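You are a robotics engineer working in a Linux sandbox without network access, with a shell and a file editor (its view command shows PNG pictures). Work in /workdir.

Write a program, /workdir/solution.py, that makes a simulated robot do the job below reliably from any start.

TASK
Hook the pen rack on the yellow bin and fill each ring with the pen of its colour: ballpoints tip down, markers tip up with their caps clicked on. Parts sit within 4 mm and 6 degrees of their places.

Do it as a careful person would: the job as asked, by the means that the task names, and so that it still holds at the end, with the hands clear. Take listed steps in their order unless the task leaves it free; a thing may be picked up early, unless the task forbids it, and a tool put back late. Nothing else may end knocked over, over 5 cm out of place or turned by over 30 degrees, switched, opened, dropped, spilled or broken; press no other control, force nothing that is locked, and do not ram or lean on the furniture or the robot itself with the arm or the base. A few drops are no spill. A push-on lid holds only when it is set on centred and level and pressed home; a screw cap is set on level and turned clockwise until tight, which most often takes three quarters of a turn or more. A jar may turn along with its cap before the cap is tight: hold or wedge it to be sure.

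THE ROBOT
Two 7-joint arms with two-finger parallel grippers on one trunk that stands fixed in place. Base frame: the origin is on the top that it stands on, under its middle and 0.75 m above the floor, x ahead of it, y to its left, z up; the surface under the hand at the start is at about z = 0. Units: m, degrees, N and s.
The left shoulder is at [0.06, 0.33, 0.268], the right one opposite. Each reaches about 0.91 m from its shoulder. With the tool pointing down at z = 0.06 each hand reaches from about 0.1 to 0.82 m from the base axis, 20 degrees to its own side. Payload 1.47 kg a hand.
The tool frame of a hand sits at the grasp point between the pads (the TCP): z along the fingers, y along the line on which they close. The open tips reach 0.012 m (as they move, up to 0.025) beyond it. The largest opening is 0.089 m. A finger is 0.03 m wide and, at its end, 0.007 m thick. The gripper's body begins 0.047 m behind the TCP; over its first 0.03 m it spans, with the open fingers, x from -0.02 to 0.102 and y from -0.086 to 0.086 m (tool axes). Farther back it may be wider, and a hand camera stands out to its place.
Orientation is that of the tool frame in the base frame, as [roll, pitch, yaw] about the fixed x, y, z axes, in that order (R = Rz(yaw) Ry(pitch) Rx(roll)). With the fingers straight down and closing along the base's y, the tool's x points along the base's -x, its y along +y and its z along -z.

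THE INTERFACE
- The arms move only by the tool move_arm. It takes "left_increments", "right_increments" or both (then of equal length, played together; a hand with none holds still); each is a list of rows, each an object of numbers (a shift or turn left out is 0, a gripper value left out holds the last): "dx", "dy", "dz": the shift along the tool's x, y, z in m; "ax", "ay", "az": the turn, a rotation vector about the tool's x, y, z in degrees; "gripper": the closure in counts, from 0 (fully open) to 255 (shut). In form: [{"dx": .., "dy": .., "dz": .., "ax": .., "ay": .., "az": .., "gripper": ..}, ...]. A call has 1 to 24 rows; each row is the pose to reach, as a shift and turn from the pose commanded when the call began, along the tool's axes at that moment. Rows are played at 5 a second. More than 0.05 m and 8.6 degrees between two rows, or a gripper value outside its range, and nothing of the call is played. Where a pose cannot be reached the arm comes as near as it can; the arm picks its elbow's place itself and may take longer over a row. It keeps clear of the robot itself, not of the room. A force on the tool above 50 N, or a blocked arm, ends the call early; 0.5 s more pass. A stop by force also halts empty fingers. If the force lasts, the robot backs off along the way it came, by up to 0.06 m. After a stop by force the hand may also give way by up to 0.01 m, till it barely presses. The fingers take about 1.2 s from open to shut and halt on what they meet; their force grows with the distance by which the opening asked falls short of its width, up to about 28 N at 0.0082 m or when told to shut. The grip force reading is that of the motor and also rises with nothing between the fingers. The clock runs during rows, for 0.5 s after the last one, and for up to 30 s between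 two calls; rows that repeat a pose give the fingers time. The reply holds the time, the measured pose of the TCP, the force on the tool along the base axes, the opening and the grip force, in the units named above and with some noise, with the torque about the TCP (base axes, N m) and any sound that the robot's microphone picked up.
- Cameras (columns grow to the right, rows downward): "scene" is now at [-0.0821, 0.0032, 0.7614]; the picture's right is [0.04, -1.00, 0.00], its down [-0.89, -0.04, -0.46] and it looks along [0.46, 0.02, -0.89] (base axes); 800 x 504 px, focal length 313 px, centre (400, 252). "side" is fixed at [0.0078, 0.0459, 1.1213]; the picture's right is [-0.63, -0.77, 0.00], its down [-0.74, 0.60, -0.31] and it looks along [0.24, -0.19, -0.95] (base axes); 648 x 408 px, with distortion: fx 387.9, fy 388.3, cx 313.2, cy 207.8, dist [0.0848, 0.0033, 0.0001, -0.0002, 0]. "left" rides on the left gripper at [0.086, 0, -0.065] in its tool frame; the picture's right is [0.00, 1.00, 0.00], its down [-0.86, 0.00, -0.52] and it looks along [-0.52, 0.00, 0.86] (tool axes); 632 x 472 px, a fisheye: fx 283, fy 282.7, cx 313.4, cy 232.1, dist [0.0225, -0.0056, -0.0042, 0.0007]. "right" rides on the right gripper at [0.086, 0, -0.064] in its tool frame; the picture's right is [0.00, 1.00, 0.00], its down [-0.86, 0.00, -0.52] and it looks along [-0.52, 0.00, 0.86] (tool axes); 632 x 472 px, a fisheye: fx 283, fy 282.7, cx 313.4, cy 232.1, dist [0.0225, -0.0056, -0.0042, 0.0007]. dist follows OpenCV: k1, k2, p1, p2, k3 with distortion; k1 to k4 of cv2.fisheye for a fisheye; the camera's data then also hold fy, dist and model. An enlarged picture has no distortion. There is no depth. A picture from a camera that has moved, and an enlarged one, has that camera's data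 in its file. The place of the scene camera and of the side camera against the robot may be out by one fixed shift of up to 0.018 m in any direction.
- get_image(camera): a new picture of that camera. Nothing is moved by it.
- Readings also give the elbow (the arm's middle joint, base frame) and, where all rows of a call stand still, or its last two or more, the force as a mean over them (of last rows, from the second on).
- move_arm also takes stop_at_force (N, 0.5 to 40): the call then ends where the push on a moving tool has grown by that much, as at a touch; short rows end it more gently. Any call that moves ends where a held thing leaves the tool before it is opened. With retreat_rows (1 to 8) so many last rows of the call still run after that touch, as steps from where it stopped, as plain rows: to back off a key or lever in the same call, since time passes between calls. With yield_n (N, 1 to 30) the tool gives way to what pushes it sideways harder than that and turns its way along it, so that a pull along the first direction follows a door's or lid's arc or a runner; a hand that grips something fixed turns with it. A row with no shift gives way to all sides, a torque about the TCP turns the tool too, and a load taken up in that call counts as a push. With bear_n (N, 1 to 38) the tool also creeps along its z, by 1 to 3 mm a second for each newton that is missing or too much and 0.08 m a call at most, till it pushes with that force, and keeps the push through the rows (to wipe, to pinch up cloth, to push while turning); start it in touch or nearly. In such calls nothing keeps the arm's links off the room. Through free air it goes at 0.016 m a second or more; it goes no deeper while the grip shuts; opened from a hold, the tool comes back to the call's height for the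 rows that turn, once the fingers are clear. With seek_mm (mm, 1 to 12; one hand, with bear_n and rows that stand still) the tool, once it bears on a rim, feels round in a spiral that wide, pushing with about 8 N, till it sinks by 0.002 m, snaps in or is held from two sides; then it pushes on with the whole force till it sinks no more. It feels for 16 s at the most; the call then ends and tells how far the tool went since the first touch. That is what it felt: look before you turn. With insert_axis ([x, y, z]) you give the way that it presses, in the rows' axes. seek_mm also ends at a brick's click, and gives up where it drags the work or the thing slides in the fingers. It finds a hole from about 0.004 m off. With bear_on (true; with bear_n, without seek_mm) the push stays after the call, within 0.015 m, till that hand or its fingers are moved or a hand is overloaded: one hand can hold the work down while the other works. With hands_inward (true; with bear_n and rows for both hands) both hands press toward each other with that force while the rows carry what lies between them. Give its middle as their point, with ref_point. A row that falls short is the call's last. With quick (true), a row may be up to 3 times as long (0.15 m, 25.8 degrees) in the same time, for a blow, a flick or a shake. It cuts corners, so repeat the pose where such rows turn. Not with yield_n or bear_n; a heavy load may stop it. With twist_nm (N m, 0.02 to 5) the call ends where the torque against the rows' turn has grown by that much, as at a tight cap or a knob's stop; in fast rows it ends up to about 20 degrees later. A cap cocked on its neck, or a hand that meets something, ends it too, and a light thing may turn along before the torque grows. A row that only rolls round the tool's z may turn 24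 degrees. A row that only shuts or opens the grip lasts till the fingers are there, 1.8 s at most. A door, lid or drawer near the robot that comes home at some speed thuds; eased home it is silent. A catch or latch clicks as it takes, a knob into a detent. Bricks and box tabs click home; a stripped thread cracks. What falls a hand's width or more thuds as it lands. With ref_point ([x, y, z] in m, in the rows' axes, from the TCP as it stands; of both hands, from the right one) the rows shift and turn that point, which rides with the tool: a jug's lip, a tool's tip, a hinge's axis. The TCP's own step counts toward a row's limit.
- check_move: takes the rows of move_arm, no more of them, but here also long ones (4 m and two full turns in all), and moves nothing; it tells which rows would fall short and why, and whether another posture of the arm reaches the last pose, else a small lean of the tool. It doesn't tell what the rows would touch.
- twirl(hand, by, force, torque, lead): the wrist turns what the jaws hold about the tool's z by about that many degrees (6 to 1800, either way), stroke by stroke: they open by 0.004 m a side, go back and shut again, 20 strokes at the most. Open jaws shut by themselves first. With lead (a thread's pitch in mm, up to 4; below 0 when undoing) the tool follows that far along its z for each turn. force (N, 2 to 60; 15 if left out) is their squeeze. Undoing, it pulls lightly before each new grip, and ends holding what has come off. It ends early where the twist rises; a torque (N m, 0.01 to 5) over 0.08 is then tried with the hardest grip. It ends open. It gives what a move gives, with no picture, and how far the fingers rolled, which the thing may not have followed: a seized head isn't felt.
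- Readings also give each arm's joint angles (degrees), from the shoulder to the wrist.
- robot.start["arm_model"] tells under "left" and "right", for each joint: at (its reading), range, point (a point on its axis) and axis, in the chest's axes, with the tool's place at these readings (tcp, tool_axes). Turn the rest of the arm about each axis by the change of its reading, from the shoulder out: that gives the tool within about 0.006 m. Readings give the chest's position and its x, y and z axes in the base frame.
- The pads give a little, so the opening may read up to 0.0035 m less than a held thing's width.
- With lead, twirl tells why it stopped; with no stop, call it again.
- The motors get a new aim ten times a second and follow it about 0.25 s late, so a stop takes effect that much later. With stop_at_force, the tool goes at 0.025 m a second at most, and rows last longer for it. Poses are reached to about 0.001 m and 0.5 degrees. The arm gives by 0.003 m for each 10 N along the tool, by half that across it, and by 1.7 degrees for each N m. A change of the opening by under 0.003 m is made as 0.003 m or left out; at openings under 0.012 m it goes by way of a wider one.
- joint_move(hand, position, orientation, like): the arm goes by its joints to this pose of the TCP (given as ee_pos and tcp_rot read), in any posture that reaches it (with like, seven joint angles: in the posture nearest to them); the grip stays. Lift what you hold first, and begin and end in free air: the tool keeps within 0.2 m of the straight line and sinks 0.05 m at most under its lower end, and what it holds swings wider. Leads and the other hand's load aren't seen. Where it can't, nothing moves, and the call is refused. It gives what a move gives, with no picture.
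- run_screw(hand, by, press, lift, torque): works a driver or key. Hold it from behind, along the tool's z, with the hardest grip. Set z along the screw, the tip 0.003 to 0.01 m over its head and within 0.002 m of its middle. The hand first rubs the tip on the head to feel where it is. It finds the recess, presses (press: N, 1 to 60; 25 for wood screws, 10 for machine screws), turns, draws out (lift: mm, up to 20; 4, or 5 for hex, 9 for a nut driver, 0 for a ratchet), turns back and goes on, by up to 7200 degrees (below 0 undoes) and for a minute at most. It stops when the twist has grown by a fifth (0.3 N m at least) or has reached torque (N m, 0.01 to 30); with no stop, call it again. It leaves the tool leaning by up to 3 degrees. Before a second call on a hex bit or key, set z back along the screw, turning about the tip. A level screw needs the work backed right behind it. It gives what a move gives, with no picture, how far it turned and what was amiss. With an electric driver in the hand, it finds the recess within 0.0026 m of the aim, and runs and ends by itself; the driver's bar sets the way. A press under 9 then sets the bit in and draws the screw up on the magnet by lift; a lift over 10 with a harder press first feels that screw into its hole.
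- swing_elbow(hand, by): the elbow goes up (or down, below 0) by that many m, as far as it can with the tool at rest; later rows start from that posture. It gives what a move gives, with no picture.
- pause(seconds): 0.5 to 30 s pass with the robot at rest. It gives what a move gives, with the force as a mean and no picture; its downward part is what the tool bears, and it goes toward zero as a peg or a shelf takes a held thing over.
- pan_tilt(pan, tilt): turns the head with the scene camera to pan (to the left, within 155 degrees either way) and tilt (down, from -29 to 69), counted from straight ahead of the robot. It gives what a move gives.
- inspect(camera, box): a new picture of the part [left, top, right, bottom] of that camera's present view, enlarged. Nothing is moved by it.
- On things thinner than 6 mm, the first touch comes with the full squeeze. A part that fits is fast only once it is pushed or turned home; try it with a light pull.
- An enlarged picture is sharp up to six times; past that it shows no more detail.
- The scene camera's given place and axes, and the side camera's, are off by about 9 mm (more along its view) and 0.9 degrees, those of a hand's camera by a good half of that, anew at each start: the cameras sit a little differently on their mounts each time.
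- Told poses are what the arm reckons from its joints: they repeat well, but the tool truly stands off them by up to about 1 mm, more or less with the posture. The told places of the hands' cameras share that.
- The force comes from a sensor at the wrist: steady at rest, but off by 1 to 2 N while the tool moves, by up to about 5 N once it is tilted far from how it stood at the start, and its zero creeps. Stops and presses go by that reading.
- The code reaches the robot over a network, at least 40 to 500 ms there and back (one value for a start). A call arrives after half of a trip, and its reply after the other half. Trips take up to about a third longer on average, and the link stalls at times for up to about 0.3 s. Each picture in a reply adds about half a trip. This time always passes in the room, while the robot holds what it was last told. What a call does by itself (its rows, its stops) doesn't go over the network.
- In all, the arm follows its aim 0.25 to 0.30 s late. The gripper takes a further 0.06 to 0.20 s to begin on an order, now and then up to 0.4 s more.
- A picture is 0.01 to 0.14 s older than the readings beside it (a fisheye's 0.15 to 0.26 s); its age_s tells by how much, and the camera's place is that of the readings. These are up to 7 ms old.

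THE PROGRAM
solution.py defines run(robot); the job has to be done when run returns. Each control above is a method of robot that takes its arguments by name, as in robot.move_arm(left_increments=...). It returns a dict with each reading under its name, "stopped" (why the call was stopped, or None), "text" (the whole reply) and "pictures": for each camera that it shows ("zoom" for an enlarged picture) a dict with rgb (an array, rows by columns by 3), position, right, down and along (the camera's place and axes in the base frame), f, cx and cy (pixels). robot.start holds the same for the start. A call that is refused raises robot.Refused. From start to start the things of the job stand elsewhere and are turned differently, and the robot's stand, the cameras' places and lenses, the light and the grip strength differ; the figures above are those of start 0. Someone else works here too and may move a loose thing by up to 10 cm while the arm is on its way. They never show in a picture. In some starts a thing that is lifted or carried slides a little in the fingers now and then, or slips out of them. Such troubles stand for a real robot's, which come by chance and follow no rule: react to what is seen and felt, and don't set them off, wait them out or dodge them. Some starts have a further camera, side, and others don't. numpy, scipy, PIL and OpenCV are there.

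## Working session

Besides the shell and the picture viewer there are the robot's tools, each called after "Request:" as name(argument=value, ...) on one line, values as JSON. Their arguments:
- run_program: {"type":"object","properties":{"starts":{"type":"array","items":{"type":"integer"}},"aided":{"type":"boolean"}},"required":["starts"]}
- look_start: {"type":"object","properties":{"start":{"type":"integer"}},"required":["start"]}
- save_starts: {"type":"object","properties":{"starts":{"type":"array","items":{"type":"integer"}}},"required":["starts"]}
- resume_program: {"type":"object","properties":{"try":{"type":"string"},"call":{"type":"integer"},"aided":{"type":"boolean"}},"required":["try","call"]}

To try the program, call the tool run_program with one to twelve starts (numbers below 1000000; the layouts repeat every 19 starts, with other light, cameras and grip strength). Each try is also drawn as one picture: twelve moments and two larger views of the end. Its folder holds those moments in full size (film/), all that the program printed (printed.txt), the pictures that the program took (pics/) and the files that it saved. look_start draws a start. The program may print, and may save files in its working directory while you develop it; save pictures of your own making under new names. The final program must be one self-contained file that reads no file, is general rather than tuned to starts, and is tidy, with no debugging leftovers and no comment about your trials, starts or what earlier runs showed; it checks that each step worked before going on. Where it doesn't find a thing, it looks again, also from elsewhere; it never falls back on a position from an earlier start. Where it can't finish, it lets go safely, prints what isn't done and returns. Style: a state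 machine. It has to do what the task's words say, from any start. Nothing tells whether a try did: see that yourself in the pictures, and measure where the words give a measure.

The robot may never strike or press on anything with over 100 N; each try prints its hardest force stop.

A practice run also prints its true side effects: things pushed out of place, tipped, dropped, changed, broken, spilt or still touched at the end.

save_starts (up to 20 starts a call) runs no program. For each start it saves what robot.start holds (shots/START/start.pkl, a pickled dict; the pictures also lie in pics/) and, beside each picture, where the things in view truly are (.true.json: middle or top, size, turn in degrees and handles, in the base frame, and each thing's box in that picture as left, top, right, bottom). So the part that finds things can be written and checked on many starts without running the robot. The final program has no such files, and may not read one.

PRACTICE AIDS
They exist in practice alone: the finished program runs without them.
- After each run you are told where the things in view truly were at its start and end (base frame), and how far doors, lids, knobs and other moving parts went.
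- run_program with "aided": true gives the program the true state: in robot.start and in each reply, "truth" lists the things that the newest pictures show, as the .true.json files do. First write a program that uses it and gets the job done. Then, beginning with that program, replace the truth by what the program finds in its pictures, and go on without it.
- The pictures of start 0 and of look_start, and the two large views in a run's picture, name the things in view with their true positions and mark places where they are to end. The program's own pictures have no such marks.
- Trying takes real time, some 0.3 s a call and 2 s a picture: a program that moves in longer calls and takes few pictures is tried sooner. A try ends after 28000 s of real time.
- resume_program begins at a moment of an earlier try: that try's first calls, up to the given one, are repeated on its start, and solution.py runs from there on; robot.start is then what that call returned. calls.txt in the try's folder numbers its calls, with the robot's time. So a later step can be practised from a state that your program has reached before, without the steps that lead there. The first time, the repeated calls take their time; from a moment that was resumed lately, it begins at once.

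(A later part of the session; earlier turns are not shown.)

```bash
cd /workdir; sed -n 330,700p src/i_job.py
```

```text
        self.focus = self.planner.seen_around = self.table.centre = self.bin[:3, 3]
        self.planner.avoid(tall)
        self.tall = np.c_[tall, np.full(len(tall), TALL_MARGIN)]
        self.table.unseen[:] = 1
        for picture in [self.overview, *pictures]:
            self.note(picture)
        self.look_around()
        return self.choose

    def choose(self):
        """Turn to the next thing, leaving out those that have nothing to go on."""
        self.thing = self.rest = None
        self.setbacks = self.looks = 0
        self.failures.clear()
        while self.todo and ("rack" in self.undone or self.todo[0].split()[0] in self.undone):
            self.undone.append(self.todo.pop(0))
        if not self.todo:
            return self.finish
        self.thing, self.focus = self.things[self.todo[0]], self.bin[:3, 3]
        return self.find

    def find(self):
        """Take the best sighting of the thing; without a good one, look from elsewhere and ask for less."""
        self.rest = None
        self.sighting = self.table.best(self.thing.name, SURE - 0.04 * self.looks)
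        if self.sighting:
            return self.approach
        if self.looks >= MOST_LOOKS:
            print(f"{self.thing.name}: not found")
            return self.give_up
        self.looks += 1
        self.look_around()
        return self.find

    def approach(self):
        """Bring the hand that suits best over the sighting."""
        self.rest = self.sighting.pose
        self.furnish()
        transfers = self.transfers([self.rest])
        trace("sighting", self.sighting.pose, self.sighting.worth, transfers and (transfers[0].cost, transfers[0].hand, transfers[0].choice[1].kind))
        if self.may_wait() and (not transfers or transfers[0].choice[1].kind in ("rake", "pinch")):
            return self.put_off
        if not transfers and self.nudge_needed() is not None:
            return self.nudge
        if not transfers:
            self.table.doubt(self.thing.name, self.sighting)
            return self.find
        try:
            _, self.grip = self.move(transfers)
        except NoWay:
            self.table.doubt(self.thing.name, self.sighting)
            raise
        self.attempt = self.hand, self.grip.kind
        return self.examine

    def put_off(self):
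        """Take the others of its sort first: one of them may lie in the way."""
        self.waited.add(self.thing.name)
        self.todo.insert(len(self.fellows()), self.todo.pop(0))
        return self.choose

    def nudge(self):
        """There is no room for the hand between the thing and the bin: take the bin by a wall and slide it a little."""
        body, shift = self.body, self.nudge_needed()
        self.setbacks += 1
        plans = [plan for hand in HANDS for plan in self.planner.plans(hand, wall_paths(self.bin), gripper_balls(WALL_OPENING))]
        if not plans:
            raise Trouble("the bin is in the way and out of reach")
        choice = self.move(sorted(plans, key=lambda plan: plan.cost))
        if not self.see_bin(self.eyes.look(self.hand)):
            return self.relocate
        above, *_, tool = wall_paths(self.bin)[choice]
        body.go(self.hand, above, opening=WALL_OPENING)
        body.go(self.hand, tool, stride=0.008, stop_at_force=5)
        if not 0.002 < body.set_opening(self.hand, 0) < 0.016:
            raise Trouble("the bin's wall is not in the fingers")
        body.glide(self.hand, shifted(tool, shift), stride=0.004, stop_at_force=8)
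        shift = (body.pose(self.hand) - tool)[:3, 3] * [1, 1, 0]
        self.nudged, self.bin, self.rack = self.nudged + shift, shifted(self.bin, shift), shifted(self.rack, shift)
        body.set_opening(self.hand, WALL_OPENING)
        body.go(self.hand, shifted(above, shift), stride=0.02)
        self.see_bin(self.eyes.look(self.hand))
        return self.find

    def examine(self):
        """Make sure from close by that it is the thing, measure how it rests and settle on a grip."""
        name, middle = self.thing.name, self.table.middle(self.thing.name, self.sighting)
        doubts, found = self.table.doubts(name, self.sighting), 0
        near = [sighting for sighting in self.note(self.eyes.look(self.hand))[name]
                if np.linalg.norm(self.table.middle(name, sighting) - middle) < 0.04 and sighting.match > 0.6 - 0.08 * doubts]
        if near:
            picture = self.showing(self.eyes.look(self.hand, np.vstack([carry(sighting.pose, self.thing.surround) for sighting in near])))
            self.rest, found = max((self.fit_rest(picture, sighting.pose) for sighting in near), key=lambda result: result[1])
            trace("match", [sighting.match for sighting in near])
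        if found < LEAST_OUTLINE[self.thing.sort] - 0.04 * doubts:
            self.table.doubt(name, self.sighting)
            self.table.unsee(middle)
            self.focus = middle
            return self.find
        self.table.confirm(self.thing, self.rest)
        self.furnish()
        grips = [grip for grips in grips_for(self.thing, self.rest) for grip in grips if grip.kind == self.grip.kind]
        paths = [[self.body.aims[self.hand]] + grip_path(self.rest, grip) for grip in grips]
        plans = self.planner.plans(self.hand, paths, grip_balls(self.grip, self.margin() - 0.001), tries=1) if grips else []
        if not plans or np.linalg.norm(carry(self.rest, self.thing.middle) - middle) > 0.03:
            self.setbacks += 1
            return self.find if self.setbacks < MOST_SETBACKS else self.give_up
        self.grip = grips[min(plans, key=lambda plan: plan.cost + grips[plan.choice].cost).choice]
        trace("grip", self.grip, self.grip.tool)
        return self.grasp

    def grasp(self):
        """Come down gently, feel for the table if the thing is flat on it, and shut the fingers."""
        body, hand = self.body, self.hand
        _, above, _, tool = pick_path(self.rest @ self.grip.tool)
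        body.go(hand, above, opening=self.grip.opening)
        if self.thing.name == "rack" or is_upright(self.rest):
            body.go(hand, tool, stride=0.005, stop_at_force=6)
        else:
            body.go(hand, tool @ pose([0, 0, -0.007]), stride=0.005, stop_at_force=6)
            body.glide(hand, tool @ pose([0, 0, 0.005]), stride=0.002, stop_at_force=3)
            growth = 0 if self.grip.kind == "rake" else fingertip_reach(self.thing.width) - fingertip_reach(self.grip.opening)
            level = body.pose(hand)[2, 3] - tool[2, 3] + TIP_GAP + growth
            trace("touch", level)
            if level > 0.003:
                raise Trouble("the fingers came down on something")
            self.rest, tool = shifted(self.rest, UP * level), shifted(tool, UP * level)
            body.go(hand, tool, rest=1)
        if self.grip.kind == "rake":
            return self.drag
        body.set_opening(hand, 0)
        self.check_hold()
        self.held = in_pads(tool, body.pose(hand), self.rest)
        self.table.vacate(self.thing, self.rest)
        self.placed.pop(self.thing.name, None)
        return self.lift

    def drag(self):
        """Draw the thing over the table into the open, and leave it there."""
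        body, hand = self.body, self.hand
        drawn, above = rake_path(body.aims[hand])
        body.glide(hand, shifted(drawn, UP * 0.0005), stride=0.005, stop_at_force=6)
        self.table.confirm(self.thing, shifted(self.rest, (body.pose(hand)[:3, 3] - (self.rest @ self.grip.tool)[:3, 3]) * [1, 1, 0]))
        body.go(hand, above, stride=0.02)
        self.setbacks += 1
        return self.find

    def lift(self):
        tool = self.body.aims[self.hand]
        self.vacated.setdefault(self.thing.name, self.rest)
        self.body.go(self.hand, pick_path(tool)[0], stride=0.02)
        self.check_hold()
        return self.bring

    def bring(self):
        """Carry the thing to where the camera sees its home."""
        self.furnish()
        plans = [] if self.grip.kind in DETOURS else self.deliveries(self.hand, self.held)
        trace("deliveries", plans[:3])
        if not plans:
            self.failures[self.hand, self.grip.kind] += 3
            self.setbacks += 1
            return self.set_down
        self.azimuth = self.move(plans)
        self.attempt = self.side(self.hand, self.azimuth)
        self.check_hold()
        return self.hook if self.thing.name == "rack" else self.press if self.thing.sort == "cap" else self.insert

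    def set_down(self):
        """Lay the thing down where something lay before, if possible so that it can be taken home from there."""
        body, hand = self.body, self.hand
        self.furnish()
        tilt = pose((0, 0, 0), turn("z", -bearing(self.rest[:3, 1]) + 90)) @ pose(UP * self.rest[2, 3], self.rest[:3, :3])
        rests = [level_pose(*carry(place, self.things[name].middle)[:2], 0, bearing(place[:3, 1]) - 90 + yaw) @ pose(-carry(tilt, self.thing.middle) * [1, 1, 0]) @ tilt
                 for name, place in self.vacated.items() if name == self.thing.name or self.things[name].sort != "cap"
                 for yaw in range(0, 360, 45 if name == "rack" else 180)]
        plans = self.planner.plans(hand, [pick_path(rest @ self.grip.tool) for rest in rests], gripper_balls(self.grip.opening))
        if not plans:
            raise Trouble("there is no place to put it down")
        onward = self.transfers([rests[choice] for choice in {plan.choice for plan in plans}])
        plans = [plan._replace(cost=plan.cost + next((way.cost for way in onward if way.choice[0] is rests[plan.choice]), 2 * SET_DOWN_COST)) for plan in plans]
        rest = rests[self.move(sorted(plans, key=lambda plan: plan.cost))]
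        trace("set down", rest, min(plan.cost for plan in plans))
        view, above, _, tool = pick_path(rest @ self.grip.tool)
        body.go(hand, above)
        body.glide(hand, shifted(tool, -UP * 0.004), stride=0.004, stop_at_force=3)
        self.check_hold()
        body.rise(hand, 0.001)
        self.table.confirm(self.thing, rest)
        self.held = None
        body.set_opening(hand, self.grip.opening)
        body.go(hand, view, stride=0.02)
        return self.find if self.setbacks < MOST_SETBACKS else self.give_up

    def relocate(self):
        """The bin is not where it was: look for it, or for the rack on it, from here and then from above on either side."""
        self.setbacks += 1
        if self.find_home(self.eyes.look(self.hand)):
            return self.resume()
        for aside in (0, 0.12, -0.12):
            above = self.bin[:3, 3] + aside * self.bin[:3, 0] + 0.42 * UP
            picture = self.look_from([pose(above + 0.1 * heading(yaw + 180), fingers_down(yaw)) for yaw in range(0, 360, 45)])
            if picture and self.find_home(picture):
                return self.resume()
        self.undone.append("rack")
        self.setbacks = max(self.setbacks, MOST_SETBACKS)
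        raise Trouble("the bin is not to be seen")

    def hook(self):
        """Lower the rack into the bin, draw it against the back wall and let it down over the rim."""
        body, hand = self.body, self.hand
        picture = self.eyes.look(hand)
        self.fit_hold(picture)
        if not self.fit_bin(self.showing(picture, "bin")):
            return self.relocate
        seat = self.feel_in(self.home())
        back = -0.004
        drawn, eased, down = (seat @ pose([along, 0, up]) @ inverse(self.held) for along, up in ((back, 0.012), (back + 0.001, 0.012), (back + 0.001, -0.004)))
        body.go(hand, drawn, stride=0.003, rest=1)
        body.go(hand, eased, rest=1)
        body.glide(hand, down, stride=0.003, stop_at_force=5)
        self.check_hold()
        trace("height", self.held_pose()[2, 3] - seat[2, 3])
        if self.held_pose()[2, 3] - seat[2, 3] > 0.0025:
            raise Trouble("it did not go down on the bin")
        self.rack = seat @ pose([back, 0, 0])
        return self.let_go

    def insert(self):
        """Line the pen up over its ring and lower it to the bottom; where it catches, try again a little aside."""
        body, hand = self.body, self.hand
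        picture = self.look_at_rack(self.held_pose())
        if not self.fit_rack(picture, self.rack, 0.008):
            return self.relocate
        if self.fit_hold(picture):
            self.setbacks += 1
            return self.bring
        for stop in self.path_home(self.azimuth, self.held)[1:4]:
            body.go(hand, stop)
        self.fit_rack(self.eyes.look(hand, self.hole() + circle(np.zeros(3), 0.07, 8)[:, :3]), self.rack, 0.003)
        self.settle(shifted(self.path_home(self.azimuth, self.held)[3], -UP * 0.003))
        lined_up = body.aims[hand]
        for probe in PROBES:
            aim = shifted(lined_up, turn("z", self.azimuth) @ [*probe, 0])
            if any(probe):
                body.rise(hand, 0.004)
                body.go(hand, shifted(aim, UP * (body.aims[hand] - aim)[2, 3]), rest=1)
            touched = body.glide(hand, shifted(aim, -UP * (Rack.depth + HOVER + 0.003)), stride=0.003, stop_at_force=4)["stopped"]
            self.check_hold()
            depth = self.hole()[2] - self.held_pose()[2, 3]
            trace("depth", probe, self.hole() - self.held_pose()[:3, 3])
            if not touched or depth < -0.01:
                break
            if depth > 0.7 * Rack.depth:
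                return self.let_go
        raise Trouble("it did not go into its ring")

    def press(self):
        """Line the cap up over its marker's nib, and press harder and harder until it snaps on."""
        body, hand = self.body, self.hand
        picture = self.look_at_rack(self.held_pose())
        if not self.fit_rack(picture, self.rack, 0.008):
            return self.relocate
        self.fit_hold(picture)
        self.fit_marker(picture)
        for stop in self.path_home(self.azimuth, self.held)[1:3]:
            body.go(hand, stop)
        picture = self.look_at_rack(self.held_pose())
        rack_seen = self.fit_rack(picture, self.rack, 0.003)
        self.fit_hold(picture)
        if not self.fit_marker(picture) and not rack_seen:
            raise Trouble("its marker is not to be seen")
        self.settle(standing(carry(self.marker(), (NIB_END, 0, 0)) + UP * 0.004, self.azimuth) @ inverse(self.held))
        home, idle = standing(self.home()[:3, 3], self.azimuth) @ inverse(self.held), body.force(hand)[2]
        for beyond in np.arange(0.009, 0.035, 0.003):
            reply = body.glide(hand, shifted(home, -UP * beyond), stride=0.003, stop_at_force=PRESS_FORCE)
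            trace("pressed", self.held_pose()[:3, 3] - self.home()[:3, 3], body.force(hand), reply.get("heard"))
            if reply.get("heard") or body.force(hand)[2] - idle > PRESS_FORCE or self.held_pose()[2, 3] - self.home()[2, 3] > 0.012:
                break
        self.check_hold()
        if not reply.get("heard") and self.held_pose()[2, 3] - self.home()[2, 3] > 0.005:
            raise Trouble("it did not go on its marker")
        body.glide(hand, shifted(home, UP * (body.pose(hand)[2, 3] - home[2, 3])), stride=0.005)
        return self.let_go

    def let_go(self):
        """Open the fingers a little and draw them off."""
        body, hand = self.body, self.hand
        body.rise(hand, 0.0005)
        body.set_opening(hand, self.thing.width + RELEASE_WIDER)
        self.held = None
        self.placed[self.thing.name] = inverse(self.rack) @ (self.rack if self.thing.name == "rack" else self.home())
        for stop in way_out(body.aims[hand], self.thing):
            body.go(hand, stop, stride=gap(body.aims[hand], stop)[0] / 2.9)
        return self.check

    def check(self):
        """See that the thing sits where it belongs."""
        name = self.thing.name
        if name == "rack":
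            picture = self.eyes.look(self.hand)
            place, found = fit([picture], self.thing.outline, self.rack, (0.005, 0.005, 0.005, 1, 1, 3), 0.01)
            self.fit_bin(self.showing(picture, "bin"))
            self.rack = level_pose(*place[:2, 3], Rack.seat[2, 3], bearing(place[:3, 0]))
        else:
            picture = self.look_at_rack(self.home())
            if not self.fit_rack(picture, self.rack, 0.008):
                return self.relocate
            place, found = fit([self.showing(picture, name)], self.thing.outline, self.home(), (0.002, 0.001, 0.001, 0, 2, 2), 0.006, IN_RING)
        trace("check", inverse(self.home()) @ place, found)
        if found < (0.3 if self.thing.sort == "ballpoint" else 0.5) or gap(self.home(), place)[0] > 0.008:
            raise Trouble("it is not to be seen in its place")
        self.todo.pop(0)
        return self.choose

    def recover(self):
        """Rise clear, and go on from what is in the fingers."""
        body, hand = self.body, self.hand
        if self.thing is None:
            return self.report if self.setbacks >= 3 else self.finish if not self.todo else self.survey
        if self.held is None or body.opening(hand) < self.thing.width - 0.004:
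            self.focus = body.pose(hand)[:3, 3]
            if self.held is not None:
                self.held = None
                self.table.forget(self.thing.name)
                self.looks = 0
            body.set_opening(hand, self.thing.width + OPEN_WIDER)
        if body.pose(hand)[2, 3] < 0.28:
            body.rise(hand, max(0.065, 0.16 - body.pose(hand)[2, 3]), stride=0.015)
        if self.setbacks >= MOST_SETBACKS:
            return self.give_up if self.held is None else self.set_down
        if self.held is not None:
            return self.bring
        self.placed.pop(self.thing.name, None)
        return self.relocate if np.linalg.norm((self.focus - self.bin[:3, 3])[:2]) < 0.2 else self.find

    def give_up(self):
        self.undone.append(self.todo.pop(0))
        return self.choose

    def finish(self):
        self.furnish()
        for hand in HANDS:
            self.park(hand)
        return self.report

    def report(self):
        left = dict.fromkeys(self.undone + self.todo)
        print(f"Not done: {', '.join(left)}." if left else "The rack is on the bin and all pens are in it.")


def run(robot):
    job = Job(robot)
    job.run(job.survey)
```

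```bash
cd /workdir; cat src/c_body.py; cat exp/harness.py | head -150
```

```text
# ---------------------------------------------------------------- moving the robot

def grip_counts(opening):
    return int(round(np.clip(255 * (1 - opening / FULL_OPENING), 0, 255)))


class Body:
    """The robot's controls, and its latest readings."""

    def __init__(self, robot):
        self.robot = robot
        self.reading = robot.start
        chest = np.array(robot.start["chest position"])
        self.chains = {hand: Chain(robot.start["arm_model"][hand], chest) for hand in HANDS}
        self.aims = {hand: self.pose(hand) for hand in HANDS}
        self.views = dict(robot.start["pictures"])

    def act(self, control, **arguments):
        try:
            reply = getattr(self.robot, control)(**arguments)
        except self.robot.Refused as refusal:
            raise Refusal(f"{control} was refused: {refusal}") from None
        if "left_ee_pos" in reply:
            self.reading = reply
        self.views.update(reply.get("pictures") or {})
        return reply

    def pose(self, hand):
        return pose(self.reading[f"{hand}_ee_pos"], turn("xyz", self.reading[f"{hand}_tcp_rot"]))

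    def posture(self, hand):
        return np.radians(self.reading[f"{hand}_joint angles"])

    def opening(self, hand):
        return self.reading[f"{hand}_gripper_width"]

    def force(self, hand):
        return np.array(self.reading.get(f"{hand}_mean force", self.reading[f"{hand}_contact_force"]))

    def moment(self, hand):
        return np.array(self.reading[f"{hand}_moment"])

    def play(self, hand, rows, **options):
        return self.act("move_arm", **{f"{hand}_increments": rows}, **options)

    def glide(self, hand, target, stride=0.03, opening=None, rest=0, **options):
        """Move the tool in a straight line; `rest` rows at the end let it settle."""
        change = inverse(self.aims[hand]) @ target
        shift, twist = change[:3, 3], Rotation.from_matrix(change[:3, :3]).as_rotvec(degrees=True)
        count = min(24 - rest, max(1, math.ceil(np.linalg.norm(shift) / stride), math.ceil(np.linalg.norm(twist) / 7.5)))
        grip = {} if opening is None else {"gripper": grip_counts(opening)}
        rows = [dict(zip(("dx", "dy", "dz", "ax", "ay", "az"), (np.r_[shift, twist] * min(row / count, 1)).tolist()), **grip)
                for row in range(1, count + rest + 1)]
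        reply = self.play(hand, rows, **options)
        distance, angle = gap(self.pose(hand), target)
        self.aims[hand] = target
        if reply["stopped"]:
            self.aims[hand] = shifted(target, self.pose(hand)[:3, 3] - target[:3, 3])
        elif "stop_at_force" not in options and (angle > 2.5 or distance > 0.004):
            self.aims[hand] = self.pose(hand)
        return reply

    def go(self, hand, target, **options):
        """A glide that has to arrive."""
        self.glide(hand, target, **options)
        distance, angle = gap(self.pose(hand), target)
        if distance > 0.004 or angle > 2.5:
            raise Trouble(f"the {hand} hand stopped {distance * 1000:.0f} mm and {angle:.0f} degrees short")

    def rise(self, hand, height, **options):
        self.glide(hand, shifted(self.aims[hand], UP * height), **options)

    def set_opening(self, hand, opening):
        self.play(hand, [{"gripper": grip_counts(opening)}] * 2)
        return self.opening(hand)

    def swing(self, hand, posture):
        """Go by the joints to a nearby posture."""
        target = self.chains[hand].tool(posture[None])[0]
        self.act("joint_move", hand=hand, position=target[:3, 3].tolist(), orientation=roll_pitch_yaw(target), like=np.degrees(posture).tolist())
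        self.aims[hand] = target
        if gap(self.pose(hand), target)[0] > 0.02:
            self.aims[hand] = self.pose(hand)
            raise Trouble(f"the {hand} arm was stopped on its way")


# ---------------------------------------------------------------- planning round the things in the room

Box = namedtuple("Box", "frame half rounding")
Plan = namedtuple("Plan", "cost hand choice posture")
NO_BALLS = np.zeros((0, 4))
CLUTTER_HEIGHT = 0.06
UNSEEN_HEIGHT = 0.27
TALL_MARGIN = 0.02
TRAVEL_MARGINS = (0.03, 0.012)
MOST_BULGE = 0.02
DETOUR_COST = 0.3


def solids_of(thing, place):
    return [Box(place @ pose(np.add(low, high) / 2), np.subtract(high, low) / 2, thing.rounding) for low, high in thing.boxes]


def distance_to_box(points, solid):
    beyond = np.abs((points - solid.frame[:3, 3]) @ solid.frame[:3, :3]) - solid.half
    return np.linalg.norm(np.maximum(beyond, 0), axis=-1) + np.minimum(beyond.max(axis=-1), 0) - solid.rounding


def least_gap(middles, radii, others, other_radii):
    squares = (middles ** 2).sum(-1)[..., :, None] + (others ** 2).sum(-1)[..., None, :] - 2 * middles @ np.swapaxes(others, -1, -2)
    return (np.sqrt(np.maximum(squares, 0)) - radii[:, None] - other_radii).min(axis=(-1, -2))


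class Planner:
    """Finds postures and paths that keep clear of the table, the known things and the robot itself."""

    def __init__(self, body):
        self.body = body
        self.solids = []
        self.seen_around = None
        self.tall = None
        self.load = NO_BALLS
        self.parked = {}
        self.random = np.random.default_rng(0)

    def carried(self, hand):
        return np.vstack([gripper_balls(self.body.opening(hand)), self.load])

    def avoid(self, points):
        """Keep clear of these points on tall things, of what is under them and of what may be a little above them."""
        if len(points):
            self.tall = cKDTree(np.vstack([points + UP * height for height in np.arange(-0.09, 0.1, 0.03)]))

    def room_clearance(self, middles, radii):
        clear = np.where(middles[..., 2] < radii - 0.0005, 0, 1.0)
        for solid in self.solids:
            clear = np.minimum(clear, distance_to_box(middles, solid))
        if self.tall is not None:
            clear = np.minimum(clear, self.tall.query(middles, distance_upper_bound=0.16)[0] - TALL_MARGIN)
        return clear - radii

    def room_for(self, paths, tool_balls):
        """The least room that each path (a list of the tool's poses) leaves to balls that ride on the tool."""
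        paths = np.asarray(paths)
        middles = np.einsum("kmab,sb->kmsa", paths[..., :3, :3], tool_balls[:, :3]) + paths[:, :, None, :3, 3]
        return self.room_clearance(middles, tool_balls[:, 3]).min(axis=(1, 2))

    def clutter_height(self, middles):
        """How high unlisted things may reach: low where the table has been looked over, high elsewhere."""
        if self.seen_around is None:
            return UNSEEN_HEIGHT
        distance = np.linalg.norm(middles[..., :2] - self.seen_around[:2], axis=-1)
        return np.interp(distance, (0.5, 0.65), (CLUTTER_HEIGHT, UNSEEN_HEIGHT))

    def clearance(self, hand, postures, tool_balls, planning=False):
        """The least room left to the tool by the things, to the arm by the things, and to both by the robot.
        In planning, the other arm counts as parked and the tool may go down among the clutter."""
        chain, other = self.body.chains[hand], HANDS[hand == "left"]
        middles, radii = chain.balls(postures, tool_balls)
        link = np.r_[chain.ball_link, np.full(len(tool_balls), 7)]
        room = self.room_clearance(middles, radii)
        over_clutter = np.minimum(room, middles[..., 2] - radii - self.clutter_height(middles))
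        tool = (room if planning else over_clutter)[:, link == 7].min(axis=1)
        arm = over_clutter[:, (link >= 3) & (link < 7)].min(axis=1)
        other_posture = self.parked[other][0].posture if planning and other in self.parked else self.body.posture(other)
        others, other_radii = self.body.chains[other].balls(other_posture[None], np.array(PALM_BALLS + [(0, 0, -0.01, 0.06)]))
        fixed = np.vstack([np.c_[others[0], other_radii], MAST_BALLS])
        own = least_gap(middles[:, link > 1], radii[link > 1], fixed[:, :3], fixed[:, 3])
        for inner, outer in ((link <= 1, link >= 4), (link == 2, link >= 5), (link == 3, link >= 6), (link == 4, link == 7)):
            own = np.minimum(own, least_gap(middles[:, inner], radii[inner], middles[:, outer], radii[outer]))
        return tool, arm, own

    def seeds(self, hand, count):
        chain = self.body.chains[hand]
        seeds = self.random.uniform(chain.low, chain.high, (count, 7))
        seeds[:, 1], seeds[:, 3] = self.random.uniform(-0.7, 1.2, count), self.random.uniform(1.0, 2.8, count)
        seeds[:, [0, 2, 4]] *= 0.7
        return seeds

    def plans(self, hand, choices, tool_balls, tries=24):
        """Postures to begin the choices in, the easiest first. A choice is a list of poses that the tool glides
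        through; the first is in free air. Choices that can't be done are left out."""
        chain, now = self.body.chains[hand], self.body.posture(hand)
        choices = np.asarray(choices)
        which = np.repeat(np.flatnonzero(self.room_for(choices, tool_balls) > 0), tries)
        postures = self.seeds(hand, len(which))
        postures[::tries] = now
        first, cost = None, np.zeros(len(which))
        for step in range(choices.shape[1]):
            if not len(which):
                return []
            before = postures
            postures, good = chain.solve(choices[which, step], before)
            first = postures if step == 0 else first
            good &= (step == 0) | (np.abs(postures - before).max(axis=1) < 0.9)
            which, postures, first, cost = which[good], postures[good], first[good], cost[good]
            tool, arm, own = self.clearance(hand, postures, tool_balls, planning=True)
            cost = cost + (chain.awkwardness(postures) + 2 * np.maximum(0, 1 - own / 0.05) ** 2 + np.maximum(0, 1 - arm / 0.08) ** 2
                           + 0.3 * np.maximum(0, 1 - tool / 0.02) ** 2 + 2 * np.maximum(0, 1 - tool / 0.003) ** 2) * 3 / choices.shape[1]
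            good = (arm > 0.012) & (own > 0.015)
            which, postures, first, cost = which[good], postures[good], first[good], cost[good]
        elbows = np.einsum("nab,b->na", chain.links(first)[:, 3], np.r_[chain.points[3], 1])
        cost = cost + 0.06 * np.abs(first - now).sum(axis=1) + 2 * (0.57 - elbows[:, 2])
        best = {}
        for index in np.argsort(cost):
            best.setdefault((which[index], *(first[index, [0, 4]] > 0)), Plan(cost[index], hand, int(which[index]), first[index]))
        return list(best.values())

    def is_clear(self, hand, start, end, margin):
        """Whether the straight way between two postures is free. Where an end is tight, the way may be as tight near it."""
        length = np.abs(end - start).max()
        along = np.linspace(0, length, max(4, int(length / 0.04)))
        tool, arm, own = self.clearance(hand, np.linspace(start, end, len(along)), self.carried(hand))
        for room, wanted in ((tool, margin), (arm, margin + 0.012), (own, 0.015)):
            allowed = np.minimum(wanted, np.minimum(room[0] + 0.075 * along, room[-1] + 0.075 * along[::-1]) - 0.003)
            if (room < allowed).any():
                return False
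        return True

    def way(self, hand, goal, margin):
        """Postures that lead to the goal, if any do: the shortest free chain among random ones between here and there."""
        chain, start = self.body.chains[hand], self.body.posture(hand)
        if self.is_clear(hand, start, goal, margin):
            return [goal]
        shares = self.random.uniform(-0.3, 1.3, (1500, 1)).clip(0, 1)
        vias = (start + shares * (goal - start) + self.random.normal(0, 1, (1500, 7)) * self.random.uniform(0.1, 0.8, (1500, 1))).clip(chain.low, chain.high)
        tool, arm, own = self.clearance(hand, vias, self.carried(hand))
        vias = vias[(tool > margin + 0.02) & (arm > margin + 0.03) & (own > 0.025) & (chain.tool(vias)[:, 2, 3] < 0.65) & (chain.awkwardness(vias) < 1.5)]
        stops = np.vstack([start, goal, vias[:250]])
        lengths = np.linalg.norm((stops[:, None] - stops) * [1, 1, 1, 1, 0.7, 0.7, 0.3], axis=2)
        lengths, free = lengths + 0.15 * lengths ** 2 + 0.6, set()
        for _ in range(300):
            toward = dijkstra(lengths, indices=1, return_predecessors=True)[1]
            route = [0]
            while toward[route[-1]] >= 0:
                route.append(toward[route[-1]])
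            if route[-1] != 1:
                break
            for leg in zip(route, route[1:]):
                if leg not in free and not self.is_clear(hand, *stops[list(leg)], margin):
                    lengths[leg] = lengths[leg[::-1]] = np.inf
                    break
                free.add(leg)
            else:
                return list(stops[route[1:]])
        return []

    def route(self, plans):
        """The easiest of an arm's plans to which there is a free way, and that way. A narrow one is the last resort."""
        hand = plans[0].hand
        start = self.body.posture(hand)
        for margin in TRAVEL_MARGINS:
            for plan in sorted(plans[:8], key=lambda plan: plan.cost + DETOUR_COST * (not self.is_clear(hand, start, plan.posture, margin)))[:4]:
                ends = self.way(hand, plan.posture, margin)
                if ends:
                    trace("route", margin, len(ends))
                    return plan, ends
        raise NoWay(f"the {hand} arm found no way")

    def follow(self, hand, end, longest=1.3):
        """Swing straight to a posture, in stretches so short and so nearly straight that the arm has to keep to them.
        Gives whether it did."""
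        start = self.body.posture(hand)
        track = self.body.chains[hand].tool(np.linspace(start, end, 21))[:, :3, 3]
        bulge = np.linalg.norm(track - np.linspace(track[0], track[-1], 21), axis=1).max()
        count = math.ceil(max(np.abs(end - start)[:6].max() / longest, math.sqrt(bulge / MOST_BULGE), 0.5))
        for posture in np.linspace(start, end, 1 + count)[1:]:
            try:
                self.body.swing(hand, posture)
                trace("swing", hand, np.round(np.degrees(self.body.posture(hand) - posture)), self.body.reading["time"])
            except Refusal:
                trace("refused", np.round(np.degrees(self.body.posture(hand))), np.round(np.degrees(posture)))
                if longest < 0.2:
                    raise
                self.follow(hand, posture, longest / 3)
            if np.abs(self.body.posture(hand) - posture).max() > 0.35:
                return False
        return True

    def travel(self, plans):
        """Swing an arm to one of its plans, and plan anew where it strays. Gives that plan."""
        hand = plans[0].hand
        for _ in range(4):
            plan, ends = self.route(plans)
            for end in ends:
                if not self.follow(hand, end):
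                    break
            if np.all(np.less(gap(self.body.pose(hand), self.body.chains[hand].tool(plan.posture[None])[0]), (0.01, 3))):
                return plan
        raise NoWay(f"the {hand} arm did not keep to its way")


# ================================================================ development harness
import base64, os, pickle, time, traceback, zlib
np.set_printoptions(precision=4, suppress=True, linewidth=200)
DEV = {}


def short(a):
    if isinstance(a, np.ndarray) and a.shape == (4, 4):
        return f"<{np.round(a[:3, 3] * 1000, 1)} rv{np.round(Rotation.from_matrix(a[:3, :3]).as_rotvec(degrees=True), 1)} yaw{bearing(a[:3, 0]):.1f}>"
    if isinstance(a, (float, np.floating)):
        return f"{a:.4f}"
    if isinstance(a, tuple) and hasattr(a, "_fields"):
        return "(" + " ".join(f"{k}={short(v)}" for k, v in zip(a._fields, a) if k not in ("posture", "tool")) + ")"
    if isinstance(a, list):
        return "[" + " ".join(map(short, a)) + "]"
    return str(a)


def plain(x):
    if isinstance(x, tuple) and hasattr(x, "_fields"):
        return ("NT", type(x).__name__, [plain(v) for v in x])
    if isinstance(x, (Bin, Rack, Round)):
        return ("THING", x.name)
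    if isinstance(x, cKDTree):
        return ("TREE", np.array(x.data))
    if isinstance(x, Counter):
        return x
    if isinstance(x, dict):
        return {k: plain(v) for k, v in x.items()}
    if isinstance(x, list):
        return [plain(v) for v in x]
    return x


def rich(x, things):
    if isinstance(x, tuple) and len(x) and isinstance(x[0], str):
        if x[0] == "NT":
            return globals()[x[1]](*[rich(v, things) for v in x[2]])
        if x[0] == "THING":
            return things[x[1]]
        if x[0] == "TREE":
            return cKDTree(x[1])
    if isinstance(x, dict) and not isinstance(x, Counter):
        return {k: rich(v, things) for k, v in x.items()}
    if isinstance(x, list):
        return [rich(v, things) for v in x]
    return x


SKIP = ("overview", "body", "planner", "eyes", "things", "table", "robot", "chains", "views", "reading", "random")


def snapshot(job):
    return {part: plain({k: v for k, v in vars(o).items() if k not in SKIP}) for part, o in
            (("job", job), ("body", job.body), ("planner", job.planner), ("eyes", job.eyes), ("table", job.table))}


def restore(job, data):
    for part, o in (("job", job), ("body", job.body), ("planner", job.planner), ("eyes", job.eyes), ("table", job.table)):
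        vars(o).update(rich(data[part], job.things))


def trace(*a):
    if "robot" not in DEV:
        return
    r = DEV["robot"]
    if a[0] == "STATE":
        job, state = a[1:]
        line = f"--- {r.n} t={job.body.reading['time']:.0f} real={time.time() - DEV['t0']:.0f} {state.__name__} {job.thing.name if job.thing else ''} {job.hand}"
        pickle.dump((r.n, state.__name__, snapshot(job)), DEV["states"])
        DEV["states"].flush()
        if DEV.get("stop") and DEV["stop"](job, state.__name__):
            raise StopIteration
    else:
        line = f"    {r.n} " + " ".join(short(x) for x in a)
    print(line, file=DEV["trace"], flush=True)


class Logged:
    def __init__(self, robot, start=None, n=0):
        self._r = robot
        self.Refused = robot.Refused
        self.start = start or robot.start
        self.file = open("log.pkl", "wb")
        self.n = n
        self.dump("start", {}, self.start)

    def dump(self, name, args, reply):
        r = dict(reply, n=self.n)
        r["pictures"] = {k: dict(p, rgb=cv2.imencode(".jpg", p["rgb"], [cv2.IMWRITE_JPEG_QUALITY, 97, cv2.IMWRITE_JPEG_SAMPLING_FACTOR, cv2.IMWRITE_JPEG_SAMPLING_FACTOR_444])[1]) for k, p in (reply.get("pictures") or {}).items()}
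        pickle.dump((name, args, r), self.file)
        self.file.flush()

    def __getattr__(self, name):
        def call(**args):
            try:
                reply = getattr(self._r, name)(**args)
            except self.Refused as e:
                self.n += 1
                self.dump(name, args, {"refused": str(e)})
                raise
            self.n += 1
            self.dump(name, args, reply)
            if reply.get("stopped"):
                trace("stopped", reply["stopped"])
            return reply
        return call


_print = print


def print(*a, **k):
    _print(*a, **k)
    if "file" not in k and "trace" in DEV:
        _print("!!!", *a, file=DEV["trace"], flush=True)


def run(robot):
    DEV.update(trace=open("trace.txt", "w"), states=open("states.pkl", "wb"), t0=time.time(), stop=STOP)
    if RESUME:
        n, name, data, start = pickle.loads(zlib.decompress(base64.b85decode(RESUME)))
        start["pictures"] = {k: dict(p, rgb=np.zeros(p["rgb"], np.uint8)) for k, p in start["pictures"].items()}
        logged = DEV["robot"] = Logged(robot, start, n)
        job = Job(logged)
        restore(job, data)
        job.body.reading = robot.start if "left_ee_pos" in robot.start else logged.pause(seconds=0.5)
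        first = getattr(job, FIRST or name)
    else:
        job = Job(DEV.setdefault("robot", Logged(robot)))
        first = job.survey
    try:
        EXPERIMENT(job) if EXPERIMENT else job.run(first)
    except StopIteration:
        pass
    except Exception:
        print(traceback.format_exc())
    print(f"sim {job.body.reading['time']:.0f} s, real {time.time() - DEV['t0']:.0f} s, calls {DEV['robot'].n}")
```

```bash
cd /workdir; cat dev/rp.py; ls dev runs | tr '\n' ' '; cat dev/sum.sh; cat dev/sight.py
```

```text
import sys,glob; sys.path.insert(0,'dev')
from lib import *
_h=open('exp/harness.py').read(); exec(_h[:_h.index('def trace(')])
def overlay(p,items,pad=15,size=520,gain=1.2,around=None,dot=1):
    """items: list of (points, frame, colour)"""
    pxs=[(p.project(carry(F,pts[:,:3])),p.shows(carry(F,pts[:,:3])),c) for pts,F,c in items]
    al=np.vstack([q[p.frames(carry(F,pts[:,:3]))] for (q,_,_),(pts,F,c) in zip(pxs,items)]) if around is None else p.project(around)
    if around is False or not len(al): al=np.array([[0,0],[2000,2000]])
    lo=np.maximum(al.min(0)-pad,0).astype(int); hi=np.minimum(al.max(0)+pad,p.data['rgb'].shape[1::-1]).astype(int)
    im=bright(p.data['rgb'][lo[1]:hi[1],lo[0]:hi[0]],gain,0.8); s=size/max(im.shape[:2]); im=cv2.resize(im,None,fx=s,fy=s,interpolation=cv2.INTER_CUBIC)
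    for px,sh,c in pxs:
        for q,v in zip(px,sh): cv2.circle(im,tuple(np.rint(((q-lo+0.5)*s-0.5)*8).astype(int).clip(-30000,30000)),int(dot*8),c if v else (90,90,90),-1,cv2.LINE_AA,3)
    return im
MAG,GRN,CYA=(255,0,255),(0,255,0),(255,255,0)
class Run:
    def __init__(s,name):
        s.name=os.path.basename(glob.glob(f'runs/{name}*')[0]); s.k=int(s.name.split('start')[-1].split('_')[0]); s.L=load(s.name); s.start=s.L[0][2]
        s.calls={r.get('n',-1):(n,a,r) for n,a,r in s.L}; s.S=[]; f=open(f'runs/{s.name}/states.pkl','rb')
        s.mounts=None
        while True:
            try: s.S.append(pickle.load(f))
            except EOFError: break
    def recal(s):
        st=pickle.load(open(f'shots/{s.k}/start.pkl','rb')) if s.start['pictures']['left']['rgb'].max()==0 else s.start; E=Eyes(None)
        for h in HANDS: E.calibrate(h,st['pictures'][h])
        s.mounts=E.mounts; return s
    def reading(s,call):
        while 'left_ee_pos' not in s.calls.get(call,(0,0,{}))[2]: call-=1
        return s.calls[call][2]
    def job(s,call,after=False):
        st=[x for x in s.S if x[0]>=call][0] if after else [x for x in s.S if x[0]<call or x is s.S[0]][-1]
        J=Job(Fake(s.start)); restore(J,st[2]); J.body.reading=s.reading(call); J.state=st[1]
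        if s.mounts: J.eyes.mounts=s.mounts
        return J
    def pic(s,call):
        J=s.job(call); n,a,r=s.calls[call]; c=a['camera']
        p=J.eyes.picture(list(r['pictures'].values())[0],J.body.pose(c)@J.eyes.mounts[c] if c in HANDS else None); p.truth=r.get('truth'); p.J=J; p.cam=c; p.call=call; p.k=s.k
        return p
    def pics(s,state=None,name=None):
        out=[]
        for c,(n,a,r) in s.calls.items():
            if n in('get_image','inspect') and r.get('pictures'):
                st=[x for x in s.S if x[0]<c or x is s.S[0]][-1]; th=st[2]['job']['thing']
                if (state is None or st[1] in state.split()) and (name is None or (th and th[1] in name.split(','))): out.append(c)
        return out
def outl(p,thing,F): return thing.outline(carry(inverse(F),p.eye))
dev: ba.py ba2.py binx.py build.py build.sh cal006.pkl cam.py diag.py diag2.py ed.py ev.py f1.txt f2.txt feas.py fing.pkl fing.py fing2.py fing3.py fing4.py fing5.py hold.py hold2.py hue.pkl hue.py hue2.py hue3.py ins.py kin0.py lean.py lib.py libx.py logs.py m.png m1.png m2.png m3.png marks.py mktruth.py mont.py ov.py ring.py rp.py sight.py slide.py sum.sh swings.py t1.py t10.py t11.py t12.py t2.py t3.py t4.py t5.py t6.py t7.py t8.py t9.py tall.pkl tall.py tight.py tr.sh truth.pkl v.py wb.py  runs: 002_start1 003_start18 004_start1 005_start1 006_start1 007_start1 008_start1 009_start1 010_start1 013_start100 013_start102 013_start17 013_start5 014_start1 015_start1 016_start1 017_start1 018_start1 019_start2 020_start2 021_start2 022_start2 023_start2 024_start1 025_start1 026_start7 026_start8 027_start7 027_start8 028_start3 028_start4 029_start3 030_start4 030_start9 031_start100 031_start101 031_start102 031_start103 031_start104 031_start105 031_start106 031_start107 031_start108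 031_start109 032_start8 032_start9 #!/bin/bash
# states per thing, with the unusual lines
for r in "$@"; do echo "== $r"; awk '
$1=="---"{ if($5=="choose"){printf "\n"} else if($5=="find"&&last=="choose"){printf "%s %s[%s]:", $6,($7=="cap"?"cap":""),$2} else if($5!~/^(grasp|lift|let_go|check|bring|approach)$/){printf " %s", $5}; last=$5 }
$1=="!!!"&&$2!="sim"{ $1=""; printf " <<%s>>", $0 }
$2=="depth"{ printf " d=%s", $NF }
$2=="route"&&$3<0.02{ printf " NARROW" }
$2=="refused"{ printf " REFUSED" }
$2=="landed"{ printf " landed" }
$2=="look"{ printf " look" }
END{printf "\n"}' runs/$r/trace.txt; done
"""best true / best false worth after the sweep"""
import sys; sys.path.insert(0,'dev')
from rp import *
from feas import truepose
for name in sys.argv[1:]:
    R=Run(name); cs=R.pics('survey sweep'); J=R.job(cs[-1],after=True); T=J.table=Table(J.things); T.centre=J.bin[:3,3]
    P=[R.pic(c) for c in cs]
    for p in P: T.note(p,['rack'])
    rack=T.best('rack',0.4); T.unseen[:]=1
    boxes=solids_of(J.things['bin'],J.bin)+solids_of(J.things['rack'],rack.pose)
    for p in P: T.note(p.behind(J.tall,boxes),J.todo[1:])
    out=[]
    for n in J.todo:
        tm=carry(truepose(J.things,n,R.k),J.things[n].middle)
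        S=[(T.worth(n,s),np.linalg.norm((T.middle(n,s)-tm)[:2])<0.03,s) for s in T.sightings[n]]
        t=max([w for w,ok,s in S if ok],default=0); f=max([(w,s) for w,ok,s in S if not ok],default=(0,None),key=lambda x:x[0])
        if 'cap' in n or n in('purple','clear'): out.append(f"{n[:2]+'C'*('cap' in n)} {t*100:.0f}/{f[0]*100:.0f}"+(f"!{np.round(T.middle(n,f[1])[:2]-J.bin[:2,3],2)}" if f[0]>0.5 else ''))
        T.vacate(J.things[n],truepose(J.things,n,R.k))
    print(np.round(T.next_to_see(T.centre)-T.centre,2)[:2],np.round(T.next_to_see(T.centre)-T.centre,2)[:2],end=' ')
    near=np.linalg.norm(SPOTS-T.centre,axis=2)
    print(name[-3:],' '.join(out),'unseen',[int((T.unseen[near<r]==1).sum()) for r in (0.25,0.35,0.45)],flush=True)
```

```bash
cd /workdir; cat dev/lib.py | head -60; cat dev/ed.py; sed -n 1,25p dev/feas.py; cat dev/build.py
```

```text
import sys,pickle,os; sys.path.insert(0,'dev')
exec(''.join(open(f).read() for f in sorted(__import__('glob').glob('src/*.py'))))
from cam import bright
from mont import mont
from logs import load
def trace(*a): pass
TRUTH=pickle.load(open('dev/truth.pkl','rb'))
class Fake:
    def __init__(s,start): s.start=start
def start_pictures(k,cams=('scene','left','right')):
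    s=pickle.load(open(f'shots/{k}/start.pkl','rb')); b=Body(Fake(s)); E=Eyes(b); out=[]
    for c in cams:
        if c in HANDS: E.calibrate(c,s['pictures'][c])
        out.append(Picture(s['pictures'][c],b.pose(c)@E.mounts[c] if c in HANDS else None,E.blinds())); out[-1].cam=c; out[-1].k=k
    return out
def run_pictures(run):
    L=load(run); b=Body(Fake(L[0][2])); E=Eyes(b); out=[]
    for h in HANDS: E.calibrate(h,L[0][2]['pictures'][h])
    for i,(n,a,r) in enumerate(L):
        if 'left_ee_pos' in r: b.reading=r
        if n in('get_image','inspect'):
            c=a['camera']; p=Picture(list(r['pictures'].values())[0],b.pose(c)@E.mounts[c] if c in HANDS else None,E.blinds())
            p.cam=c; p.k=int(run.split('start')[-1]); p.call=i; p.truth=r.get('truth'); p.reading=b.reading; p.tool=b.pose(c) if c in HANDS else None; out.append(p)
    return out
def crop(p,F,xr,yr,res=0.0007,gain=1.3):
    x=np.arange(*xr,res); y=np.arange(*yr,res)[::-1]; X=np.stack(np.broadcast_arrays(x[None],y[:,None],0.),-1)
    return bright(255*p.sample(carry(F,X))**(1/GAMMA),gain,0.8)
def sub(f,*pairs):
    s=open(f).read()
    for a,b in pairs:
        assert s.count(a)==1,(f,s.count(a),a)
        s=s.replace(a,b)
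    open(f,'w').write(s)
def between(f,a,b,new):
    s=open(f).read(); assert s.count(a)==1,(a,s.count(a)); i=s.index(a); j=s.index(b,i+1); open(f,'w').write(s[:i]+new+s[j:])
import sys; sys.path.insert(0,'dev')
from rp import *
def truepose(TH,n,k):
    x,y,a=TRUTH[k%19][n]; return level_pose(x,y,0,a)@TH[n].patterns[0].rest
def setup(k):
    s=pickle.load(open(f'shots/{k}/start.pkl','rb')); J=Job(Fake(s)); b=J.body; TH=J.things
    def swing(hand,posture):
        T=b.chains[hand].tool(posture[None])[0]; b.reading=dict(b.reading); b.reading[hand+'_joint angles']=np.degrees(posture); b.reading[hand+'_ee_pos']=T[:3,3]; b.reading[hand+'_tcp_rot']=Rotation.from_matrix(T[:3,:3]).as_euler('xyz',degrees=True); b.aims[hand]=T; J.swings+=1
    b.swing=swing; J.swings=0
    J.eyes.look=lambda *a,**k:None; J.eyes.calibrate=lambda *a:True; J.table.note=lambda *a:None
    J.survey()
    J.bin=truepose(TH,'bin',k); J.planner.seen_around=J.bin[:3,3]
    J.planner.avoid(carry(J.bin,pickle.load(open('dev/tall.pkl','rb'))))
    for n in J.todo: J.table.sightings[n]=[Sighting(1,1,0.001,truepose(TH,n,k))]
    return J
def jump(J,T):
    b=J.body; q,ok=b.chains[J.hand].solve(T,b.posture(J.hand)[None]); b.swing(J.hand,q[0]); J.swings-=1
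if __name__=='__main__':
  for k in map(int,sys.argv[1:]):
    J=setup(k); b=J.body; out=[]; t=time.time(); J.rack=J.bin@Rack.seat
    b.go=lambda h,T,**k: jump(J,T); b.glide=b.go; b.rise=lambda *a,**k:None; b.set_opening=lambda *a:None; J.check_hold=lambda:None
    st=J.choose
    if os.environ.get('FROM'):
        J.azimuth=0
        while J.todo[0]!=os.environ['FROM']:
"""build.py [--resume RUN CALL [STATE]] [--stop EXPR] [--exp FILE]"""
import sys,glob,pickle,zlib,base64,argparse
sys.path.insert(0,'dev')
from logs import load
ap=argparse.ArgumentParser(); ap.add_argument('--resume',nargs='+'); ap.add_argument('--stop'); ap.add_argument('--exp'); ap.add_argument('--first'); a=ap.parse_args()
src=''.join(open(f).read() for f in sorted(glob.glob('src/*.py')))+open('exp/harness.py').read()
res=None
if a.resume:
    run,call=a.resume[0],int(a.resume[1]); f=open(f'runs/{run}/states.pkl','rb'); S=[]
    while True:
        try: S.append(pickle.load(f))
        except EOFError: break
    S=[s for s in S if s[0]==call and (len(a.resume)<3 or s[1]==a.resume[2])]
    n,name,data=S[0]; start=pickle.load(open(f'runs/{run}/log.pkl','rb'))[2]
    import cv2
    start['pictures']={k:dict(p,rgb=cv2.imdecode(p['rgb'],1).shape) for k,p in start['pictures'].items()}
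    res=base64.b85encode(zlib.compress(pickle.dumps((n,name,data,start)))).decode(); print('resume at',n,name)
src+=f"\n\nRESUME = {res!r}\nFIRST = {a.first!r}\nEXPERIMENT = None\nSTOP = {'lambda job, state: '+a.stop if a.stop else None}\n"
if a.exp: src+=open(a.exp).read()
open('solution.py','w').write(src); compile(src,'solution.py','exec')
```

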